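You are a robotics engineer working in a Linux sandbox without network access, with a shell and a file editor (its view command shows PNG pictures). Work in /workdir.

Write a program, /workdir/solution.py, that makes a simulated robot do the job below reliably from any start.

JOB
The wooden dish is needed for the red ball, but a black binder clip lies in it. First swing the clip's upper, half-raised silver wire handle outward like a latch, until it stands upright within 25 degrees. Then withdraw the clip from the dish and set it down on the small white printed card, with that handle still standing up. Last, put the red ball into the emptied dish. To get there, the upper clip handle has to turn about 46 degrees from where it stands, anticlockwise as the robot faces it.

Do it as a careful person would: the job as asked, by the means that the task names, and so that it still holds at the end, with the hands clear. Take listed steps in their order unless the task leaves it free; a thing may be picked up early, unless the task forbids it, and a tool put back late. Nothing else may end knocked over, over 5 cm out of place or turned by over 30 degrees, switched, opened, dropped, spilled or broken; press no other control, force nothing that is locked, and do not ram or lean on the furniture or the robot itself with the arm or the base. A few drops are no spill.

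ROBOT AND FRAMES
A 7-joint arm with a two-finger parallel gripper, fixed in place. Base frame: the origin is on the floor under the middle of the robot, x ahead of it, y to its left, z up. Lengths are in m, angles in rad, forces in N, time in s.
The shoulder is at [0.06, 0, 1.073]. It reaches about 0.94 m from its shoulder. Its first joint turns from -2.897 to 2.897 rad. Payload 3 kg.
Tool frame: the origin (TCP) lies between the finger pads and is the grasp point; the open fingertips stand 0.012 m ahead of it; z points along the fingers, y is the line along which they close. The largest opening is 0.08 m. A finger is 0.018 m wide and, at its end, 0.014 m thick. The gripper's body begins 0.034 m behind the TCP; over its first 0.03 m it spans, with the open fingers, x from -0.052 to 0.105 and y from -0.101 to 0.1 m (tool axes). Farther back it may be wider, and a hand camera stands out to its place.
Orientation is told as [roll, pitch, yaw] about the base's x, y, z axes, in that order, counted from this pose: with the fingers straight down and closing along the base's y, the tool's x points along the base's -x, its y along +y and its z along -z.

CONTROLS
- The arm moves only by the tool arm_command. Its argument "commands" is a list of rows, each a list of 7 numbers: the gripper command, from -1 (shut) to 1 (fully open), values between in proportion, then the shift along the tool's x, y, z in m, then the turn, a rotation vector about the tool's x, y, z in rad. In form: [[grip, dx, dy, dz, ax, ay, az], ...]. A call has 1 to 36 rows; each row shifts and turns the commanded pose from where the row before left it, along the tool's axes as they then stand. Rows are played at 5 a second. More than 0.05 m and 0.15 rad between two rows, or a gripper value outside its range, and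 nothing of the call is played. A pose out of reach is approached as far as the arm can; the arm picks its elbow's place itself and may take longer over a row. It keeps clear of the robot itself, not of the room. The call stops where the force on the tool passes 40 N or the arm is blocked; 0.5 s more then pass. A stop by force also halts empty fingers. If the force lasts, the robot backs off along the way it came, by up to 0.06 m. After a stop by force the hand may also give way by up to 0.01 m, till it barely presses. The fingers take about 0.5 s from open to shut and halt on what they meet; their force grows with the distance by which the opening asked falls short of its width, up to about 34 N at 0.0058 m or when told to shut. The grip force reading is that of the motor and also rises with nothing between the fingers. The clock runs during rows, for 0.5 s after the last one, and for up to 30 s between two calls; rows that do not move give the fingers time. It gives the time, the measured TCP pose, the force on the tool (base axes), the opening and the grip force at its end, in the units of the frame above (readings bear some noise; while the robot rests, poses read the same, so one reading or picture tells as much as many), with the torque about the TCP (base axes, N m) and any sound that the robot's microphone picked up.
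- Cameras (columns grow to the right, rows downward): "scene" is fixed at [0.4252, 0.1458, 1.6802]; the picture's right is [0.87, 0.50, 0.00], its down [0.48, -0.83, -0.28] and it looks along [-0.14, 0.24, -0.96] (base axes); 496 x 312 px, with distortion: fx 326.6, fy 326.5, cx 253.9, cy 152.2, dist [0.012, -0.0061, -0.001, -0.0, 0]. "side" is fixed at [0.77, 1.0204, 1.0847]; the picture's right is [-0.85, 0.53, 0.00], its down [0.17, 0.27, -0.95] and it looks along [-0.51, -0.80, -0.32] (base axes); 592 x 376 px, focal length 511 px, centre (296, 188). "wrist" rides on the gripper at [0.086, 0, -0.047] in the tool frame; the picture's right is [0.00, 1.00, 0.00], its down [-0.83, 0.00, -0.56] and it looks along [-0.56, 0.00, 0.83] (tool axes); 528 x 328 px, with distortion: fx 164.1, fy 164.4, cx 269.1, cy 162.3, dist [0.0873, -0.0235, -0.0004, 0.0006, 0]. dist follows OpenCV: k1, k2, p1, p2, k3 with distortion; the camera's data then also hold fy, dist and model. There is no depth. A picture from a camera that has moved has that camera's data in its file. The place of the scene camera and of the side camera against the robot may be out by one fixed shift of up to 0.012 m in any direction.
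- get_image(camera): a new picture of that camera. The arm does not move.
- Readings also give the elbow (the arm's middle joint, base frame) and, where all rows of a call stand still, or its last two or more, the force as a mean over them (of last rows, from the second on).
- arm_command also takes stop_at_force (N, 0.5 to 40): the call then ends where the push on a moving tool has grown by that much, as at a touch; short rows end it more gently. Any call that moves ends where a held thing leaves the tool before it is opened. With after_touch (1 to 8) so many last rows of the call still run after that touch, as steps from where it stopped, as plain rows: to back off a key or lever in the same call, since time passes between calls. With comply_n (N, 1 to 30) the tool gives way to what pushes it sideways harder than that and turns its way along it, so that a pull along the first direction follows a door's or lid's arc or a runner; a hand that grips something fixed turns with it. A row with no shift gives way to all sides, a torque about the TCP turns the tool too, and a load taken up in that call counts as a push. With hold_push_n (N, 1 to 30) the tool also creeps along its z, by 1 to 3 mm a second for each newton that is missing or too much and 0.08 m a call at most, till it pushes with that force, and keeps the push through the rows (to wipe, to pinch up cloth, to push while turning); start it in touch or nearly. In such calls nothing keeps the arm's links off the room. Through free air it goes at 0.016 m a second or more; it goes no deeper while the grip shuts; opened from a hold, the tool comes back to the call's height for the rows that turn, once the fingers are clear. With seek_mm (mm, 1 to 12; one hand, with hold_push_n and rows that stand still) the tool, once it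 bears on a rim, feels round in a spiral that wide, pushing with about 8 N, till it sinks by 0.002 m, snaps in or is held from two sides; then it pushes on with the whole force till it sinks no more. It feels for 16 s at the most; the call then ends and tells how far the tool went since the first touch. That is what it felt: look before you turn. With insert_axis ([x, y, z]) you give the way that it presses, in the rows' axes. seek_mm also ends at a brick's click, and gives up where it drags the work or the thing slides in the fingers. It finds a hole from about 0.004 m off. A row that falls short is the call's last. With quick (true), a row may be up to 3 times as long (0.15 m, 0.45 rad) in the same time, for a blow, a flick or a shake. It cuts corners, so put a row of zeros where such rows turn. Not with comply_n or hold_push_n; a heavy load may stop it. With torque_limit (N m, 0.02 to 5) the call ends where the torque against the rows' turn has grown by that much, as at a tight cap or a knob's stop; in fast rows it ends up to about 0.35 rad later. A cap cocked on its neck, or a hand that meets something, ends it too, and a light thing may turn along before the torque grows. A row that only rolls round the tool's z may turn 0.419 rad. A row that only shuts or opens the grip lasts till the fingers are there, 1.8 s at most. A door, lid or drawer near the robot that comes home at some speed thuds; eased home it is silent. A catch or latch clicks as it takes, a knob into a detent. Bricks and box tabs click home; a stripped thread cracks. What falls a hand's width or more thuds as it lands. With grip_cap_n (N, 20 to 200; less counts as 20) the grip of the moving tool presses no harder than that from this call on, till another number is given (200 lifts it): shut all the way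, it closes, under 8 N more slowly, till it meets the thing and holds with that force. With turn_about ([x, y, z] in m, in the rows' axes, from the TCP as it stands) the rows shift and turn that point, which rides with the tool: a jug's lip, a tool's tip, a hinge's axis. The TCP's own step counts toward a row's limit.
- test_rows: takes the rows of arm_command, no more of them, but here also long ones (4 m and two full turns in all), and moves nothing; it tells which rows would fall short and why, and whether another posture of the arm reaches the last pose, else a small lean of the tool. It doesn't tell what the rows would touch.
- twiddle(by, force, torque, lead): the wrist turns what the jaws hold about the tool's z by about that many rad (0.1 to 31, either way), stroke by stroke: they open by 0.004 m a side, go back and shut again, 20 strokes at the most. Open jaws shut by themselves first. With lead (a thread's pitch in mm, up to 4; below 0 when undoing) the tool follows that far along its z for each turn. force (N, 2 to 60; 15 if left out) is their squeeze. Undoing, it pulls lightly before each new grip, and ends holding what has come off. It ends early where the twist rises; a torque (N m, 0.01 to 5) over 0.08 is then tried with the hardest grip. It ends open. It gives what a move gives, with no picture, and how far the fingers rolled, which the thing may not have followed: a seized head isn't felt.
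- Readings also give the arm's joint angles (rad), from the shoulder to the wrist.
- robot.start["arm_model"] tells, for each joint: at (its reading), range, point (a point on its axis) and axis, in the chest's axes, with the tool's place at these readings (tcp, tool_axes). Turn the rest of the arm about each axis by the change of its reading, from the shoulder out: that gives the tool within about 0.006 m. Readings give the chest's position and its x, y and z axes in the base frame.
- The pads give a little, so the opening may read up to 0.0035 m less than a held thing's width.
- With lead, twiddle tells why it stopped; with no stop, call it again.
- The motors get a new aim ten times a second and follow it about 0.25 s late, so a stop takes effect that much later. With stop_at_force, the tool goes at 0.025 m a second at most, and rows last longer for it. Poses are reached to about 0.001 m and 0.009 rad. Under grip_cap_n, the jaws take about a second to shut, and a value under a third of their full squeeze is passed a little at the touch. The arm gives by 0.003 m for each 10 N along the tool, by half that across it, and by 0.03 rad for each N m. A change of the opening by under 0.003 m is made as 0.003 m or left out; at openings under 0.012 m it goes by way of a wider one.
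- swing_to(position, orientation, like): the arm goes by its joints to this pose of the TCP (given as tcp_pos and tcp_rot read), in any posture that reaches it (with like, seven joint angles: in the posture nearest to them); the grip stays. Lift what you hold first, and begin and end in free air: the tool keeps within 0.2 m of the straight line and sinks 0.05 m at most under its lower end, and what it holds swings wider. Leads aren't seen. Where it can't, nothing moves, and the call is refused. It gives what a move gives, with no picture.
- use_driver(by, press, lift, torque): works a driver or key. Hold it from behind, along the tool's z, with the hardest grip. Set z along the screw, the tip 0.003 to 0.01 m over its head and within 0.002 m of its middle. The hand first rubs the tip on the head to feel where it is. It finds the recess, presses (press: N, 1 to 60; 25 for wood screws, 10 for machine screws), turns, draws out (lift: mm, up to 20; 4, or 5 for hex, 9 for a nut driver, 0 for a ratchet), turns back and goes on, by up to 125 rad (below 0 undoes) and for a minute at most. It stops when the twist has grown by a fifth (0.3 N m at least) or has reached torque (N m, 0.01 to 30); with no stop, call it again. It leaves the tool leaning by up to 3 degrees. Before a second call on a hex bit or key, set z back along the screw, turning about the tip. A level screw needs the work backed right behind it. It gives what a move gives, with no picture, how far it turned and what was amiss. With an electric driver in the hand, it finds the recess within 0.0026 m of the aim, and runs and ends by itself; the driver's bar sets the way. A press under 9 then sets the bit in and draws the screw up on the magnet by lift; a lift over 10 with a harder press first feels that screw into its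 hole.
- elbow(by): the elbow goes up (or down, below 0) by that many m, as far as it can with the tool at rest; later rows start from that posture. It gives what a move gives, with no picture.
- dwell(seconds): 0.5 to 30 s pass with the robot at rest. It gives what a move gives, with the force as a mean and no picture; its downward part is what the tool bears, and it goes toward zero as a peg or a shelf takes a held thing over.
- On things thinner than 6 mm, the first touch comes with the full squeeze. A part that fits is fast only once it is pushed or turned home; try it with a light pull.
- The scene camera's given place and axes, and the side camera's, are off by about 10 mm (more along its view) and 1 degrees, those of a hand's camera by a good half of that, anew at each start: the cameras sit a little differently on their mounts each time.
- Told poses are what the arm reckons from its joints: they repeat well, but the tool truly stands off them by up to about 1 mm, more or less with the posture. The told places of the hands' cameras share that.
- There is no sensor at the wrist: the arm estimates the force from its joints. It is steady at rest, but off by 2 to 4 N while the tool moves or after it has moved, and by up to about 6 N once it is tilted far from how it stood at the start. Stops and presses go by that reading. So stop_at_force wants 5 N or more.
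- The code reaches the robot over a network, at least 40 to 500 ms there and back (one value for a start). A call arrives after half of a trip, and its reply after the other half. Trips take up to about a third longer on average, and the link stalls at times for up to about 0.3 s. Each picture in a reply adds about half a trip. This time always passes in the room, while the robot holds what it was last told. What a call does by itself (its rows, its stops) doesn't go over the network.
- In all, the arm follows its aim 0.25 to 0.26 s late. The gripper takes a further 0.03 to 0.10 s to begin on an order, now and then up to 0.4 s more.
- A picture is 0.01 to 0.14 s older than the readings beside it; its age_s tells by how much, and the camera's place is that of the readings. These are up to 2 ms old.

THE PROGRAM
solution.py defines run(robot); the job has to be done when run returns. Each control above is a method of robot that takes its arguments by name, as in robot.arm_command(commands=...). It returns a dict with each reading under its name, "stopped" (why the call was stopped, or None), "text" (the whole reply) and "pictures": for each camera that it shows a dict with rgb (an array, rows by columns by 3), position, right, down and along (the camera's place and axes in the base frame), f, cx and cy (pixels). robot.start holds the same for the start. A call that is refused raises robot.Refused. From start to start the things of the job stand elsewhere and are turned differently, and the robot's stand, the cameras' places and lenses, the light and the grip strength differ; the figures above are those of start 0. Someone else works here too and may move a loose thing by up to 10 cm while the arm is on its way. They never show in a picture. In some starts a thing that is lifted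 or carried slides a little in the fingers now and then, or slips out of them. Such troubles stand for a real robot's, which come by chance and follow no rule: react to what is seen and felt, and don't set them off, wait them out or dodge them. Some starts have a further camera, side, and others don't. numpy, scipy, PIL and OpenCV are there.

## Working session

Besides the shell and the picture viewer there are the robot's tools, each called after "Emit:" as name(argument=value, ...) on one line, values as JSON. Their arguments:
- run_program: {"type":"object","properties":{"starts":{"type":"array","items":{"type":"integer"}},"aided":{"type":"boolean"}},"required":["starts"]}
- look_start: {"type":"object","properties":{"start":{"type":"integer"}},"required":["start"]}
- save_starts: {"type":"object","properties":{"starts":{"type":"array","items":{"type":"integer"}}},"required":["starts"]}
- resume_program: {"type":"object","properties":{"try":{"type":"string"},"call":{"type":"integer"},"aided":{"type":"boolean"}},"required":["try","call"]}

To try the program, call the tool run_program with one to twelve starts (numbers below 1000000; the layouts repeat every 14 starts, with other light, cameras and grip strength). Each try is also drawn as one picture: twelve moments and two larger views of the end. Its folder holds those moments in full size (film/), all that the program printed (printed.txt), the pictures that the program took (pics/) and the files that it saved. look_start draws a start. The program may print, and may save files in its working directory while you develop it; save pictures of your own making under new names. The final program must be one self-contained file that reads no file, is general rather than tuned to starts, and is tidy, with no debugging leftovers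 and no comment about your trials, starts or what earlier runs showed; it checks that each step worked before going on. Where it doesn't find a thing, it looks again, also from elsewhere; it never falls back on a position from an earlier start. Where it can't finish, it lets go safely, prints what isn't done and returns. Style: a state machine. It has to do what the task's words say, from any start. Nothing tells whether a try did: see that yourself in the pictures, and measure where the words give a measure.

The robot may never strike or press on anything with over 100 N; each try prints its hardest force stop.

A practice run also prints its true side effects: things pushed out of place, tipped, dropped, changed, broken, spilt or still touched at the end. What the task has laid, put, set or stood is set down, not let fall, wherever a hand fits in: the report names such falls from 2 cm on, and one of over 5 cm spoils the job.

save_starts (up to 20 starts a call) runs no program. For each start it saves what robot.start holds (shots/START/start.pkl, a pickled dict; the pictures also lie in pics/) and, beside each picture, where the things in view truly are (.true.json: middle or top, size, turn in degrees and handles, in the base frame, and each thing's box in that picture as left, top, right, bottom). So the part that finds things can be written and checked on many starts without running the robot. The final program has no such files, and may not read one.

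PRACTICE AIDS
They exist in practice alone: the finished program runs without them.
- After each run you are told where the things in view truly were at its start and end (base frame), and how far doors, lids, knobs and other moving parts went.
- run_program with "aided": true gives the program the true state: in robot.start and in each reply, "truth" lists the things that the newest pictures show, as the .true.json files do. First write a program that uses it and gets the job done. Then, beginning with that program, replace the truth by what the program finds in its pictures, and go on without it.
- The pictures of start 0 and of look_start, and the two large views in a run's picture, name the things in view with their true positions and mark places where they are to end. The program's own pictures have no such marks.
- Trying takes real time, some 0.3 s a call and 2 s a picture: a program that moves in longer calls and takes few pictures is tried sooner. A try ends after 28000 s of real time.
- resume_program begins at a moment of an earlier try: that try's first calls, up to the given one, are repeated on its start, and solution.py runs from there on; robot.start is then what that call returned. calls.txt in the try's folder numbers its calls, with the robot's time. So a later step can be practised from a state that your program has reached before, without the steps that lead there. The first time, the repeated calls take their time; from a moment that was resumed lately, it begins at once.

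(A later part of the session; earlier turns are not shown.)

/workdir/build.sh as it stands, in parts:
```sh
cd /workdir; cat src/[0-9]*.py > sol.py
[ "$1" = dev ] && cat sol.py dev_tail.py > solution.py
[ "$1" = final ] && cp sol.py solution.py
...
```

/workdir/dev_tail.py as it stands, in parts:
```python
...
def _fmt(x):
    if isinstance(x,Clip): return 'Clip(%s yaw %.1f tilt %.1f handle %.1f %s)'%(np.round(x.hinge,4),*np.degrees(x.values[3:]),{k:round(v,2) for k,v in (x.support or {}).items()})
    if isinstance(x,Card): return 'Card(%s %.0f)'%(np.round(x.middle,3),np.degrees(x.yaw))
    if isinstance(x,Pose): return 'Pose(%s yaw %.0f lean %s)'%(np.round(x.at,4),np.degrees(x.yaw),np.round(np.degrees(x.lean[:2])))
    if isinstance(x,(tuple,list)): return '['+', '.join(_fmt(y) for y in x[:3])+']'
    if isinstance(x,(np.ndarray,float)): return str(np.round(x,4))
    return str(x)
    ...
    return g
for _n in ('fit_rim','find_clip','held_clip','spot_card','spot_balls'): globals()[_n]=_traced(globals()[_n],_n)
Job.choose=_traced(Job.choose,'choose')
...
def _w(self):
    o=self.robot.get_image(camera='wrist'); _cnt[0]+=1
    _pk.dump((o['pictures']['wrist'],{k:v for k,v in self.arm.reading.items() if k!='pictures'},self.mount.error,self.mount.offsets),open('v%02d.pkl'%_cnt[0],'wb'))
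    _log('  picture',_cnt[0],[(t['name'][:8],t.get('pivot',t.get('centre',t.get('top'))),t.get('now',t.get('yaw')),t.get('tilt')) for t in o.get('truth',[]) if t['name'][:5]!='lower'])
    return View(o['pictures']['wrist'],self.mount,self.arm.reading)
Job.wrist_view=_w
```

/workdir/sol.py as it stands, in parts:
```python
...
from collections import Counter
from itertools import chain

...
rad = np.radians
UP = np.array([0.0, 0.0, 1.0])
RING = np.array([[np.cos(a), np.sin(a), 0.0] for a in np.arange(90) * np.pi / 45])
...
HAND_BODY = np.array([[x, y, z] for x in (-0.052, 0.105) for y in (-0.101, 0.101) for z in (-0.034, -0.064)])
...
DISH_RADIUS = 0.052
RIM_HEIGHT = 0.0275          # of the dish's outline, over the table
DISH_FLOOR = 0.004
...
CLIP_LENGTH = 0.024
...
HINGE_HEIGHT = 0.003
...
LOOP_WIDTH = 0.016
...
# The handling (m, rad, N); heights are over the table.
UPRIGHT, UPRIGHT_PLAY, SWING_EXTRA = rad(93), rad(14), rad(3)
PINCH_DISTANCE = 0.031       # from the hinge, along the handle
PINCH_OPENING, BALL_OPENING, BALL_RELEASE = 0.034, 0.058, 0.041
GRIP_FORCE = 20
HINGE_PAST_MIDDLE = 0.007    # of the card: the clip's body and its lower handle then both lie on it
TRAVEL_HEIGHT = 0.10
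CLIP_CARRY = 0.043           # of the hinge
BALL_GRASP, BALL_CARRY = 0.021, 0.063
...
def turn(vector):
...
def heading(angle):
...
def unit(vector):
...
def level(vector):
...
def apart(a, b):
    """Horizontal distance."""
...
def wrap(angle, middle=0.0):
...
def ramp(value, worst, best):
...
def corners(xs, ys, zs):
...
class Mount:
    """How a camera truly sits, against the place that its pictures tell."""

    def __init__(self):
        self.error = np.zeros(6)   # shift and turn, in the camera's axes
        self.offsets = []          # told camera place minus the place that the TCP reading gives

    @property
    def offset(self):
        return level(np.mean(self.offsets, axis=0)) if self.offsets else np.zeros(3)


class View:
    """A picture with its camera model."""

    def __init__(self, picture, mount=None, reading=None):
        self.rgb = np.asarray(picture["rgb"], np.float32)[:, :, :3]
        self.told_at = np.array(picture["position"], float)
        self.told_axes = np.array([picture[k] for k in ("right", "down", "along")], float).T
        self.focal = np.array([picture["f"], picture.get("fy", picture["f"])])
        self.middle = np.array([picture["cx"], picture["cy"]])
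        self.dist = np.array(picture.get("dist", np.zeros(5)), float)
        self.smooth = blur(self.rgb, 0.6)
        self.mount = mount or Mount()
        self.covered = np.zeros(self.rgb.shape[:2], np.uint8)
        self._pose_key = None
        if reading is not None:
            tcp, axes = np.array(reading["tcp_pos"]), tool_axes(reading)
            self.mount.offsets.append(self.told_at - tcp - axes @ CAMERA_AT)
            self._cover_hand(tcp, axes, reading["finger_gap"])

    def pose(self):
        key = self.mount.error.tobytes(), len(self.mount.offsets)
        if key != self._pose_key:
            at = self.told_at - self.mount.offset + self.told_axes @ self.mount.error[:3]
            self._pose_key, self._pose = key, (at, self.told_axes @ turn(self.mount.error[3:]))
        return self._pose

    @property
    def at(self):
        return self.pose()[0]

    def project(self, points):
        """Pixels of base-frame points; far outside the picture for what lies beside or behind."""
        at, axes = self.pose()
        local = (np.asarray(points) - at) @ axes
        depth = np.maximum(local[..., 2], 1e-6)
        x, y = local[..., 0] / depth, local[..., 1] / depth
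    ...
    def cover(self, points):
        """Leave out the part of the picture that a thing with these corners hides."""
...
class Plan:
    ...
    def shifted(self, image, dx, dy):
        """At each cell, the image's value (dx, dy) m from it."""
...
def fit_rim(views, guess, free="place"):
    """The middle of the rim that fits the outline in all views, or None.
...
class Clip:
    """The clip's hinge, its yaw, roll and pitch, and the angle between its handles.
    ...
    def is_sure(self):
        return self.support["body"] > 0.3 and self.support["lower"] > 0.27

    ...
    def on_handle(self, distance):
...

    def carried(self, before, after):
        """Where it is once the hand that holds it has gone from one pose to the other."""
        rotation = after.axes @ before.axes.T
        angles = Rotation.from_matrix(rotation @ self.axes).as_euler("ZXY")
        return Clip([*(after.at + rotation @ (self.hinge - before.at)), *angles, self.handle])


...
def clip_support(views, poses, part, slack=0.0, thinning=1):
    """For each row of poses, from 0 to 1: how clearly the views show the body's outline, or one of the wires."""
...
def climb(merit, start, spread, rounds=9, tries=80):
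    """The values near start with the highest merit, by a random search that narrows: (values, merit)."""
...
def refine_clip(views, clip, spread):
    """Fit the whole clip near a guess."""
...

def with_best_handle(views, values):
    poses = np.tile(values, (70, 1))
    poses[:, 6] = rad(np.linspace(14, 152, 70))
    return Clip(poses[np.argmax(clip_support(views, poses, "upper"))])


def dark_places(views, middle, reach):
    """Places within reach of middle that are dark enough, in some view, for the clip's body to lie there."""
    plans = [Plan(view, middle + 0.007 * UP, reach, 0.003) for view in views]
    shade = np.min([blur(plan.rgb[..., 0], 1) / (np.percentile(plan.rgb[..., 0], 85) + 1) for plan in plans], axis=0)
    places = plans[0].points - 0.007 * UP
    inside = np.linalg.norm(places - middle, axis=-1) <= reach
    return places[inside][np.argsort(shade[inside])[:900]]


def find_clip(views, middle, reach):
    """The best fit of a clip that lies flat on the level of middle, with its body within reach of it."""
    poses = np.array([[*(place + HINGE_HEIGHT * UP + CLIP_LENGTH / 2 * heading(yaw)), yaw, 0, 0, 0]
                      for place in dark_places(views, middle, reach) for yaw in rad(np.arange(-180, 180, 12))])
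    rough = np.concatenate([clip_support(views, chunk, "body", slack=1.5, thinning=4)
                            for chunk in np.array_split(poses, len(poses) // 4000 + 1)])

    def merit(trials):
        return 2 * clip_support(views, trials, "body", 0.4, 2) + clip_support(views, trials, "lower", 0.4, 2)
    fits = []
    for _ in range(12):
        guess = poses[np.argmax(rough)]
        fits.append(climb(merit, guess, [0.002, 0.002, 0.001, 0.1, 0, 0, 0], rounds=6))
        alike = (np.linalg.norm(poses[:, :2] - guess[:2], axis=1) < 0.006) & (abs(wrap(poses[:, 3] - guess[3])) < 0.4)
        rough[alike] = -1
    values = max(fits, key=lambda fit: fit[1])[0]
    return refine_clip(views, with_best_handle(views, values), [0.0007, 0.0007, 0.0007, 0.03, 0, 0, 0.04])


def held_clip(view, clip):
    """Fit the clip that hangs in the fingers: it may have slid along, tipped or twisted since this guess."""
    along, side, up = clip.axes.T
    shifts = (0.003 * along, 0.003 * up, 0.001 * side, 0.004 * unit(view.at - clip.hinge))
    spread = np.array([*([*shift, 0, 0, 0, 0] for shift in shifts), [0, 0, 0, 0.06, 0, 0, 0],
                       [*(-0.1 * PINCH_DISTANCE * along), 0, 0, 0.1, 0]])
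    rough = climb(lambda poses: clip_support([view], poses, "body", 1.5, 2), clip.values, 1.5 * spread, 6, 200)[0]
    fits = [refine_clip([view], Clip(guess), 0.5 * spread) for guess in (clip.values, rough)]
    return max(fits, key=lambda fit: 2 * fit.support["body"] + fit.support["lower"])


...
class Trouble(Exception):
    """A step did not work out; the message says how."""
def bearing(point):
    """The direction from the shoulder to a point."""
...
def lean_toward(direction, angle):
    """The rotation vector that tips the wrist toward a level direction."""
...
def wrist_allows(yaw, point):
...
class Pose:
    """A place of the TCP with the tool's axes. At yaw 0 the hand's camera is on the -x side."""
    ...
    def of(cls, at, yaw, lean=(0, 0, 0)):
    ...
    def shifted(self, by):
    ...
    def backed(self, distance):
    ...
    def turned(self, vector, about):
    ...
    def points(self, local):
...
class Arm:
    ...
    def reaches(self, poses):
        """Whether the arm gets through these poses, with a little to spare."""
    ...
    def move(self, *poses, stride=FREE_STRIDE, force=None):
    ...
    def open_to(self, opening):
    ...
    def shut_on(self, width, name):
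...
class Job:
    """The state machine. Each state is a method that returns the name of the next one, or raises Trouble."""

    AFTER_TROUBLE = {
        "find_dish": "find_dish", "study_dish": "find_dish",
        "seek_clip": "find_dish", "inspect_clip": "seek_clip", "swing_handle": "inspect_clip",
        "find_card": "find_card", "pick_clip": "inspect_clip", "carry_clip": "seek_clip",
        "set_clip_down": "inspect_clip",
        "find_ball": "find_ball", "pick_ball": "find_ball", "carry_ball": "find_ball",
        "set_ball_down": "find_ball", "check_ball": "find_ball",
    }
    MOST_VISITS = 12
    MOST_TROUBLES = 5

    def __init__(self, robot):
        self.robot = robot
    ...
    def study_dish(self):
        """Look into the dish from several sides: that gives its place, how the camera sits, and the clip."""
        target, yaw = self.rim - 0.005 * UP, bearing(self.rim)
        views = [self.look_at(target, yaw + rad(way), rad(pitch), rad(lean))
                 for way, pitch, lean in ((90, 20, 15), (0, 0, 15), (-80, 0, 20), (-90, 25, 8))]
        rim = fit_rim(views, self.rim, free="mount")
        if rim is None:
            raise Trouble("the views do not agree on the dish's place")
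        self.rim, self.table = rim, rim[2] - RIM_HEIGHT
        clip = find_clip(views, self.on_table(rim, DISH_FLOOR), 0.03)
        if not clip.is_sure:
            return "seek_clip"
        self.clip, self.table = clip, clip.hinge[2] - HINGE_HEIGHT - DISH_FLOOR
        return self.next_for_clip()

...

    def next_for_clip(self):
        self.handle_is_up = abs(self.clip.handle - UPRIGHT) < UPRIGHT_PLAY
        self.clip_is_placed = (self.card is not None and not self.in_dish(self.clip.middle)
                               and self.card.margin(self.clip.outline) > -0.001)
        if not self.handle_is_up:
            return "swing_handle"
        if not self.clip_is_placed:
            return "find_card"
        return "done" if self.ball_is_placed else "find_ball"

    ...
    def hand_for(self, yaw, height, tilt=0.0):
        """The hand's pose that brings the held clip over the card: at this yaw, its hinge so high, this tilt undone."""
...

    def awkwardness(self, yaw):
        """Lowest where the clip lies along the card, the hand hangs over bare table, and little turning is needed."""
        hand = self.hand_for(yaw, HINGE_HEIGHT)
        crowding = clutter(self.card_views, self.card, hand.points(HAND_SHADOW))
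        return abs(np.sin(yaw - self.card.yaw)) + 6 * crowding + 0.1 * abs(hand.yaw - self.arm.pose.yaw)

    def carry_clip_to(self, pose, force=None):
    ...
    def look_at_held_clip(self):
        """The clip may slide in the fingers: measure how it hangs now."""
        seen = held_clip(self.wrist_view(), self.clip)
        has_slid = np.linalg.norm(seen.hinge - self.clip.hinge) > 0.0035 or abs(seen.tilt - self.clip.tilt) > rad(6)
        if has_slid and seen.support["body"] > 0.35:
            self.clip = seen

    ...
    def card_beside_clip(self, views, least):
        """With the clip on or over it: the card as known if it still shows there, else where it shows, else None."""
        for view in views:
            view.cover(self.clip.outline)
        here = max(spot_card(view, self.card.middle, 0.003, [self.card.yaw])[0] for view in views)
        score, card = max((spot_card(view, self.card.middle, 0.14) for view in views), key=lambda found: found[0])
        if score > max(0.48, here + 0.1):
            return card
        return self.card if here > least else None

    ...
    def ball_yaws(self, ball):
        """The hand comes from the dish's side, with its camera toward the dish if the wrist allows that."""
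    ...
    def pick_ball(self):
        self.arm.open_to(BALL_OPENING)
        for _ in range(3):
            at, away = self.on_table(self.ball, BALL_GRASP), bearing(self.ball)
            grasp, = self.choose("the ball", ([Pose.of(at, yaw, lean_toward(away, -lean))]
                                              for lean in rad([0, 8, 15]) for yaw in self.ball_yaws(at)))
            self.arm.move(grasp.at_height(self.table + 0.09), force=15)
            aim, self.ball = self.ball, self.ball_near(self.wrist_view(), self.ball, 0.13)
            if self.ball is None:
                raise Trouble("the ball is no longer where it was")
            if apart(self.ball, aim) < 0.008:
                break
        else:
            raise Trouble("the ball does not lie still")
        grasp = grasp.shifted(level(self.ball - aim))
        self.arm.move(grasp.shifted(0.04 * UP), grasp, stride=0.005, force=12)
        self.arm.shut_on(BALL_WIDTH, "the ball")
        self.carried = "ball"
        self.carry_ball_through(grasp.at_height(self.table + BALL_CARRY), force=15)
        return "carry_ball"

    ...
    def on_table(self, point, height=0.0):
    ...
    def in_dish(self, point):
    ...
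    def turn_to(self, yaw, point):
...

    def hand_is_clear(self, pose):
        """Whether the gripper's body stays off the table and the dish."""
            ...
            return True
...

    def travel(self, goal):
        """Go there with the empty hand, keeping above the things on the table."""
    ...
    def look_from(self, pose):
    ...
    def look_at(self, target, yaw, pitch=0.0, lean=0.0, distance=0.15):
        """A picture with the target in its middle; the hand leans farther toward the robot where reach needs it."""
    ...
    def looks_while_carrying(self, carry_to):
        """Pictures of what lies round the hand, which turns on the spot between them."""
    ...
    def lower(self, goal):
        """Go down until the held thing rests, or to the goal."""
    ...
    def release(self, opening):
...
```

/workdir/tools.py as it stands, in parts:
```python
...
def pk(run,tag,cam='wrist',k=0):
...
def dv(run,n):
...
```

```bash
cd /workdir && python3 - <<'EOF'
p='src/30_clip.py'; s=open(p).read()
s=s.replace('self.support["body"] > 0.3 and self.support["lower"] > 0.27','self.support["body"] > 0.26 and self.support["lower"] > 0.27')
s=s.replace('''    @property
    def lowest(self):''','''    @property
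    def is_flat(self):
        return self.tilt < rad(9)

    @property
    def merit(self):
        return sum(self.support.values())

    @property
    def lowest(self):''')
a=s.index('def with_best_handle'); b=s.index('def dark_places')
s=s[:a]+'''def with_best_handle(views, values, expected):
    """The clip with its upper handle where the wire shows best; the expected angle wins a near tie."""
    poses = np.tile(values, (140, 1))
    poses[:, 6] = rad(np.linspace(14, 152, 140))
    favour = 1 + 0.3 * ramp(abs(poses[:, 6] - expected), rad(20), rad(10))
    return Clip(poses[np.argmax(favour * clip_support(views, poses, "upper"))])


def best_climb(poses, rough_merit, merit, spread, count):
    """Climb from so many unlike poses that promise most, and return the best values reached."""
    rough = np.concatenate([rough_merit(chunk) for chunk in np.array_split(poses, len(poses) // 4000 + 1)])
    turns = Rotation.from_euler("ZXY", poses[:, 3:6]).as_quat()
    fits = []
    for _ in range(count):
        best = np.argmax(rough)
        fits.append(climb(merit, poses[best], spread, rounds=6))
        near = np.linalg.norm(poses[:, :3] - poses[best, :3], axis=1) < 0.006
        rough[near & (abs(turns @ turns[best]) > np.cos(0.2))] = -1
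    return max(fits, key=lambda fit: fit[1])[0]


'''+s[b:]
a=s.index('def find_clip'); b=s.index('def held_clip')
s=s[:a]+'''def find_clip(views, middle, reach, handle):
    """The best fit of a clip that lies flat on the level of middle, with its body within reach of it."""
    def merit(trials):
        return 2 * clip_support(views, trials, "body", 0.4, 2) + clip_support(views, trials, "lower", 0.4, 2)
    poses = np.array([[*(place + HINGE_HEIGHT * UP + CLIP_LENGTH / 2 * heading(yaw)), yaw, 0, 0, handle]
                      for place in dark_places(views, middle, reach) for yaw in rad(np.arange(-180, 180, 12))])
    values = best_climb(poses, lambda trials: clip_support(views, trials, "body", 1.5, 4), merit,
                        [0.002, 0.002, 0.001, 0.1, 0, 0, 0], 12)
    return refine_clip(views, with_best_handle(views, values, handle), [0.0007, 0.0007, 0.0007, 0.03, 0, 0, 0.04])


def find_tumbled_clip(views, middle, handle):
    """The best fit of a clip in any attitude that touches the level of middle, with its body close to there."""
    def merit(trials, slack=0.6, thinning=2):
        return sum(weight * clip_support(views, trials, part, slack, thinning)
                   for part, weight in (("body", 2), ("lower", 1), ("upper", 1)))
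    attitudes = Rotation.from_quat(np.random.default_rng(0).normal(size=(4000, 4))).as_euler("ZXY")
    clips = [Clip([0, 0, 0, *angles, handle]) for angles in attitudes]
    resting = np.array([[*(middle - level(clip.middle) - clip.lowest * UP), *clip.values[3:]] for clip in clips])
    steps = np.linspace(-0.012, 0.012, 7)
    poses = np.vstack([resting + [x, y, 0, 0, 0, 0, 0] for x in steps for y in steps if np.hypot(x, y) < 0.014])
    values = best_climb(poses, lambda trials: clip_support(views, trials, "body", 1.5, 3), merit,
                        [0.002, 0.002, 0.002, 0.1, 0.1, 0.1, 0], 60)
    return refine_clip(views, with_best_handle(views, values, handle), [0.001, 0.001, 0.001, 0.04, 0.04, 0.04, 0.04])


'''+s[b:]
open(p,'w').write(s)

p='src/10_view.py'; s=open(p).read()
s=s.replace('''UPRIGHT, UPRIGHT_PLAY, SWING_EXTRA = rad(93), rad(14), rad(3)
''','''UPRIGHT, UPRIGHT_PLAY, SWING_EXTRA = rad(93), rad(14), rad(3)
HALF_RAISED = UPRIGHT + SWING_EXTRA - rad(46)
''')
s=s.replace('''RIM_HEIGHT = 0.0275 ''','''RIM_TOP = np.vstack([radius * RING + [0, 0, 0.0015] for radius in (0.048, DISH_RADIUS)])   # from the outline's middle
RIM_HEIGHT = 0.0275 ''')
open(p,'w').write(s)

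p='src/70_job.py'; s=open(p).read()
s=s.replace('''"seek_clip": "find_dish", "inspect_clip": "seek_clip", "swing_handle": "inspect_clip",
        "find_card": "find_card", "pick_clip": "inspect_clip", "carry_clip": "seek_clip",
        "set_clip_down": "inspect_clip",''','''"seek_clip": "find_dish", "examine_clip": "seek_clip", "inspect_clip": "seek_clip",
        "swing_handle": "inspect_clip", "find_card": "find_card",
        "pick_clip": "seek_clip", "carry_clip": "seek_clip", "set_clip_down": "seek_clip",''')
s=s.replace("clip = find_clip(views, self.on_table(rim, DISH_FLOOR), 0.03)","clip = find_clip(views, self.on_table(rim, DISH_FLOOR), 0.03, self.expected_handle)")
a=s.index('    def next_for_clip'); b=s.index('    def awkwardness')
s=s[:a]+'''    @property
    def expected_handle(self):
        return HALF_RAISED if self.clip is None else self.clip.handle

    def next_for_clip(self):
        self.handle_is_up = abs(self.clip.handle - UPRIGHT) < UPRIGHT_PLAY
        self.clip_is_placed = (self.card is not None and not self.in_dish(self.clip.middle)
                               and self.card.margin(self.clip.body) > -0.001)
        if not self.handle_is_up:
            return "swing_handle"
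        if not self.clip_is_placed:
            return "find_card"
        return "done" if self.ball_is_placed else "find_ball"

    def seek_clip(self):
        """Look widely round the place where the clip was last."""
        around = self.on_table(self.rim if self.clip is None else self.clip.middle)
        views = [self.look_at(around, bearing(around) + way, rad(15), distance=0.2) for way in rad([-70, 70])]
        if self.in_dish(around):
            rim = fit_rim(views, self.rim)
            if rim is None or apart(rim, self.rim) > 0.005:
                return "find_dish"
        clip = find_clip(views, around, 0.13, self.expected_handle)
        if clip.support["body"] < 0.22:
            raise Trouble("the clip is not in sight")
        self.clip = Clip([*clip.values[:6], self.expected_handle])
        return "examine_clip"

    def examine_clip(self):
        """Close looks from all round show whether the clip lies flat or has tumbled."""
        guess = self.clip
        target = self.on_table(guess.middle, 0.015)
        views = [self.look_at(target, bearing(target) + way) for way in rad([150, 75, 0, -75])]
        flat = find_clip(views, self.floor_under(guess.middle), 0.018, guess.handle)
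        tumbled = find_tumbled_clip(views, self.floor_under(flat.middle), guess.handle)
        clip = flat if tumbled.is_flat or tumbled.merit < flat.merit + 0.1 else tumbled
        if not clip.is_sure:
            raise Trouble("the views do not show how the clip lies")
        self.clip = clip
        return "inspect_clip" if clip.is_flat else "find_card"

    def inspect_clip(self):
        """Two slanting looks from one side show where the flat clip lies and how its handle stands."""
        guess = self.clip
        target = self.on_table(guess.hinge, 0.018)
        pairs = [[guess.yaw + side * way for way in rad([50, 130])] for side in (1, -1)]
        yaws = min((pair for pair in pairs if all(wrist_allows(yaw, target) for yaw in pair)),
                   key=lambda pair: max(self.turn_to(yaw, target) for yaw in pair))
        views = [self.look_at(target, yaw) for yaw in sorted(yaws, key=lambda yaw: self.turn_to(yaw, target))]
        clip = find_clip(views, self.floor_under(guess.middle), 0.018, guess.handle)
        if not clip.is_sure:
            raise Trouble("the clip does not lie flat where it should be")
        self.clip = clip
        if abs(wrap(clip.yaw - guess.yaw)) > rad(25):
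            return "inspect_clip"
        if self.card is not None and not self.in_dish(target):
            self.card = self.card_beside_clip(views, 0.22)
        return self.next_for_clip()

    def pinch_poses(self, leans):
        """Poses with the handle's loop between the pads, the plainest first.

        A roll toward the robot adds reach, and a pinch farther out keeps the fingertips above the dish's rim."""
        clip = self.clip
        along = heading(clip.yaw)
        roll_axis = along * np.sign(along @ lean_toward(bearing(clip.hinge) + np.pi, 1))
        for farther, flip, roll, lean in product((0, 0.007), (0, np.pi), rad([0, 5, 9, 12]), leans):
            at = clip.on_handle(PINCH_DISTANCE + farther)
            pose = Pose.of(at, clip.yaw + flip, roll * roll_axis)
            yield pose.turned(lean_toward(clip.yaw, lean), at).turned(clip.roll * along, at)

    def pinch_handle(self, pinch):
        self.arm.open_to(PINCH_OPENING)
        seen = refine_clip([self.look_from(pinch.backed(0.05))], self.clip, [0.002, 0.002, 0, 0.03, 0, 0, 0])
        if not seen.is_sure or apart(seen.hinge, self.clip.hinge) > 0.003:
            raise Trouble("the clip is no longer where it was")
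        self.arm.move(pinch, stride=0.005, force=12)
        self.arm.shut_on(LOOP_WIDTH, "the handle's loop")

    def swing_handle(self):
        """Pinch the loop across its width and turn the hand about the clip's hinge."""
        clip = self.clip
        swing = UPRIGHT + SWING_EXTRA * np.sign(UPRIGHT - clip.handle) - clip.handle

        def stroke(pinch):
            return [pinch.turned(lean_toward(clip.yaw, -angle), clip.hinge) for angle in np.linspace(0, swing, 12)]
        poses = self.choose("the handle", map(stroke, self.pinch_poses(swing - rad([9, 4, 16, 25]))))
        self.pinch_handle(poses[0])
        self.arm.move(*poses[1:], force=18)
        self.clip = Clip([*clip.values[:6], clip.handle + swing])
        self.release(PINCH_OPENING)
        return "inspect_clip"

    def pick_clip(self):
        """Lift the clip by its handle; if it has tumbled, with a lean that lets the hand right it afterward."""
        clip = self.clip

        def can_be_righted(pinch):
            return self.is_over_table(clip.hand_for(pinch, self.on_table(clip.hinge, HINGE_HEIGHT), clip.yaw))
        pinches = self.pinch_poses(clip.pitch / 2 + rad([0, 10, -10, 20, -20]))
        pinch, = self.choose("the clip", ([pinch] for pinch in pinches if can_be_righted(pinch)))
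        self.pinch_handle(pinch)
        self.carried, self.clip_is_placed = "clip", False
        self.carry_clip_to(self.arm.pose.shifted((self.table + CLIP_CARRY - clip.lowest) * UP), force=15)
        self.look_at_held_clip()
        return "carry_clip"

    def carry_clip(self):
        """Bring the clip over the card, and see that the card is still there."""
        yaws = sorted(self.card.yaw + rad(np.arange(0, 360, 15)), key=self.awkwardness)
        over, _ = self.choose("the card", ([self.over_card(yaw, CLIP_CARRY), self.over_card(yaw)] for yaw in yaws))
        self.carry_clip_to(over)
        self.look_at_held_clip()
        for view in self.looks_while_carrying(self.carry_clip_to):
            card = self.card_beside_clip([view], 0.4)
            if card is not None:
                is_there, self.card = card is self.card, card
                return "set_clip_down" if is_there else "carry_clip"
        raise Trouble("the card is no longer in sight")

    def set_clip_down(self):
        yaw = self.clip.yaw
        self.carry_clip_to(self.over_card(yaw, 0.018), force=12)
        self.look_at_held_clip()
        self.lower(self.over_card(yaw))
        self.release(PINCH_OPENING)
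        return "inspect_clip"

    def over_card(self, yaw, height=0.0):
        """The hand's pose that holds the clip level, at this yaw and so high over the card."""
        hinge = self.on_table(self.card.middle, HINGE_HEIGHT + height) + HINGE_PAST_MIDDLE * heading(yaw)
        return self.clip.hand_for(self.arm.pose, hinge, yaw)

'''+s[b:]
s=s.replace("hand = self.hand_for(yaw, HINGE_HEIGHT)","hand = self.over_card(yaw)")
s=s.replace("abs(seen.tilt - self.clip.tilt) > rad(6)","abs(seen.pitch - self.clip.pitch) > rad(6)")
s=s.replace("view.cover(self.clip.outline)","view.cover(self.clip.body)")
a=s.index('    def hand_is_clear'); b=s.index('    def travel')
s=s[:a]+'''    def floor_under(self, point):
        return self.on_table(point, DISH_FLOOR * self.in_dish(point))

    def is_over_table(self, pose):
        return pose.points(HAND_BODY)[:, 2].min() > self.table + 0.006

    def is_clear_of_dish(self, pose, opening):
        """Whether neither the gripper's body nor the fingers meet the rim on their way in along the tool."""
        fingers = corners((-0.009, 0.009), (-opening / 2 - 0.014, opening / 2 + 0.014), (0.012,))
        rim = (self.rim + RIM_TOP - pose.at) @ pose.axes
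        for part, margin in ((HAND_BODY, 0.005), (fingers, 0.002)):
            under = np.all((rim[:, :2] > part.min(axis=0)[:2] - margin) & (rim[:, :2] < part.max(axis=0)[:2] + margin), axis=1)
            if np.any(rim[under, 2] < part[:, 2].max() + margin):
                return False
        return True

    def choose(self, name, options, opening=PINCH_OPENING):
        """The first list of poses that the hand can take."""
        for poses in options:
            is_clear = all(self.is_over_table(pose) and self.is_clear_of_dish(pose, opening) for pose in poses)
            if is_clear and self.arm.reaches(poses):
                return poses
        raise Trouble(f"{name} is out of reach")

'''+s[b:]
s=s.replace('''for lean in rad([0, 8, 15]) for yaw in self.ball_yaws(at)))''','''for lean in rad([0, 8, 15]) for yaw in self.ball_yaws(at)), BALL_OPENING)''')
open(p,'w').write(s)
p='src/10_view.py'; s=open(p).read()
s=s.replace("from itertools import chain","from itertools import chain, product").replace("CLIP_CARRY = 0.043           # of the hinge","CLIP_CARRY = 0.04            # of its underside")
open(p,'w').write(s)
p='src/30_clip.py'; s=open(p).read()
s=s.replace('''    def carried(self, before''','''    def hand_for(self, hand, hinge, yaw):
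        """Where the hand that holds it has to go for it to lie level, with this yaw and its hinge there."""
        rotation = turn(yaw * UP) @ self.axes.T
        return Pose(hinge + rotation @ (hand.at - self.hinge), rotation @ hand.axes)

    def carried(self, before''')
open(p,'w').write(s)
p='dev_tail.py'; s=open(p).read()
s=s.replace("yaw %.1f tilt %.1f handle","yaw %.1f roll %.1f pitch %.1f handle").replace("'find_clip',","'find_clip','find_tumbled_clip',")
s=s.replace("""    return View(o['pictures']['wrist'],self.mount,self.arm.reading)""","""    for t in o.get('truth',[]): _T[t['name']+('_top' if 'top' in t else '')]=t
    if 'upper clip handle' in _T: _pk.dump(_true_clip().values,open('t%02d.pkl'%_cnt[0],'wb'))
    return View(o['pictures']['wrist'],self.mount,self.arm.reading)""")
s+='''_T={}
def _true_clip():
    u=_T['upper clip handle']; O=np.array(u['pivot']); y=-unit(np.array(u['axis'])); a=rad(u['now']+6.5)
    d=np.array(u['handles'][0])-O; d=unit(d-y*(d@y)); up=np.cross(d,y)
    x=d*np.cos(a)-up*np.sin(a); A=np.c_[x,y,np.cross(x,y)]
    return Clip([*O,*Rotation.from_matrix(A).as_euler('ZXY'),a])
'''
open(p,'w').write(s)
EOF
sh build.sh dev; cat > t.py <<'EOF'
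from tools import *
from sol import *
import time
exec(open('dev_tail.py').read().split('_T={}')[1]); _T=pk('004_start2','placed0')[2]; print(_true_clip().values,np.degrees(_true_clip().values[3:]))
V=[dv('010_start29',n) for n in (13,14,15,16)]
for v in V: v.mount=V[-1].mount
f=find_clip(V[:2],np.array([.5115,.6227,.7495]),.13,rad(95)); print(f.middle*1000,f.support)
f=find_clip(V,np.r_[f.middle[:2],.7535],.018,rad(95)); print(f.middle*1000,f.support)
t=time.time(); c=find_tumbled_clip(V,np.r_[f.middle[:2],.7535],rad(95)); print(c.hinge*1000,np.degrees(c.values[3:]),c.support,time.time()-t)
EOF
python3 t.py
```

```text
[ 0.19  0.28  0.75 -0.5   0.   -0.03  1.67] [-28.61   0.    -1.52  95.9 ]
[496.55 641.63 755.45] {'body': 0.4375406380213541, 'lower': 0.08790051665766678, 'upper': 0.22074792673401686}
[497.23 647.86 758.02] {'body': 0.4353853705724875, 'lower': 0.1849896796763927, 'upper': 0.34132677321881016}
[508.04 636.48 769.66] [-43.71   0.25 -35.54  93.18] {'body': 0.5333614774137393, 'lower': 0.5853747982953527, 'upper': 0.7622933902727141} 8.352195739746094
```

```bash
cd /workdir && ls && wc -l src/* && cat build.sh && cat dev_tail.py
```

```text
build.sh
cal.pkl
dev_tail.py
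exp.py
exp2.py
lg.sh
lib_head.py
pics
runs
shots
slides.py
sol.py
solution.py
src
src_v1
start0
summ.py
t.py
t_ball.py
t_cal.py
t_card.py
t_card2.py
t_card3.py
t_clip.py
t_clip2.py
t_dish.py
t_geo.py
t_hand.py
tools.py
  232 src/10_view.py
   76 src/20_dish.py
  195 src/30_clip.py
   85 src/40_card.py
   38 src/50_ball.py
  132 src/60_arm.py
  502 src/70_job.py
 1260 total
cd /workdir; cat src/[0-9]*.py > sol.py
[ "$1" = dev ] && cat sol.py dev_tail.py > solution.py
[ "$1" = final ] && cp sol.py solution.py
python3 -c "import sol"


# ---- development recorder
import pickle as _pk, functools as _ft, time as _tm
def _log(*a): print(*a,file=open('log.txt','a'))
def _fmt(x):
    if isinstance(x,Clip): return 'Clip(%s yaw %.1f roll %.1f pitch %.1f handle %.1f %s)'%(np.round(x.hinge,4),*np.degrees(x.values[3:]),{k:round(v,2) for k,v in (x.support or {}).items()})
    if isinstance(x,Card): return 'Card(%s %.0f)'%(np.round(x.middle,3),np.degrees(x.yaw))
    if isinstance(x,Pose): return 'Pose(%s yaw %.0f lean %s)'%(np.round(x.at,4),np.degrees(x.yaw),np.round(np.degrees(x.lean[:2])))
    if isinstance(x,(tuple,list)): return '['+', '.join(_fmt(y) for y in x[:3])+']'
    if isinstance(x,(np.ndarray,float)): return str(np.round(x,4))
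    return str(x)
def _traced(f,name):
    def g(*a,**k):
        r=f(*a,**k); _log('    ',name,_fmt(r)); return r
    return g
for _n in ('fit_rim','find_clip','find_tumbled_clip','held_clip','spot_card','spot_balls'): globals()[_n]=_traced(globals()[_n],_n)
Job.choose=_traced(Job.choose,'choose')
def _state(f,name):
    def g(self):
        _log('STATE',name,'t',self.arm.reading['time'],'table',_fmt(self.table)); return f(self)
    return g
for _n in Job.AFTER_TROUBLE: setattr(Job,_n,_state(getattr(Job,_n),_n))
_play=Arm._play
def _p(self,rows,**o):
    s=_play(self,rows,**o); r=self.reading
    _log('  move',len(rows),o,_fmt(self.pose),'gap',r['finger_gap'],'F',r['wrist_force'],'q4,7',r['joint angles'][3],r['joint angles'][6],'STOP '+s if s else '',r.get('sound','')); return s
Arm._play=_p
_wv=Job.wrist_view; _cnt=[0]
def _w(self):
    o=self.robot.get_image(camera='wrist'); _cnt[0]+=1
    _pk.dump((o['pictures']['wrist'],{k:v for k,v in self.arm.reading.items() if k!='pictures'},self.mount.error,self.mount.offsets),open('v%02d.pkl'%_cnt[0],'wb'))
    _log('  picture',_cnt[0],[(t['name'][:8],t.get('pivot',t.get('centre',t.get('top'))),t.get('now',t.get('yaw')),t.get('tilt')) for t in o.get('truth',[]) if t['name'][:5]!='lower'])
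    for t in o.get('truth',[]): _T[t['name']+('_top' if 'top' in t else '')]=t
    if 'upper clip handle' in _T: _pk.dump(_true_clip().values,open('t%02d.pkl'%_cnt[0],'wb'))
    return View(o['pictures']['wrist'],self.mount,self.arm.reading)
Job.wrist_view=_w
_T={}
def _true_clip():
    u=_T['upper clip handle']; O=np.array(u['pivot']); y=-unit(np.array(u['axis'])); a=rad(u['now']+6.5)
    d=np.array(u['handles'][0])-O; d=unit(d-y*(d@y)); up=np.cross(d,y)
    x=d*np.cos(a)-up*np.sin(a); A=np.c_[x,y,np.cross(x,y)]
    return Clip([*O,*Rotation.from_matrix(A).as_euler('ZXY'),a])
```

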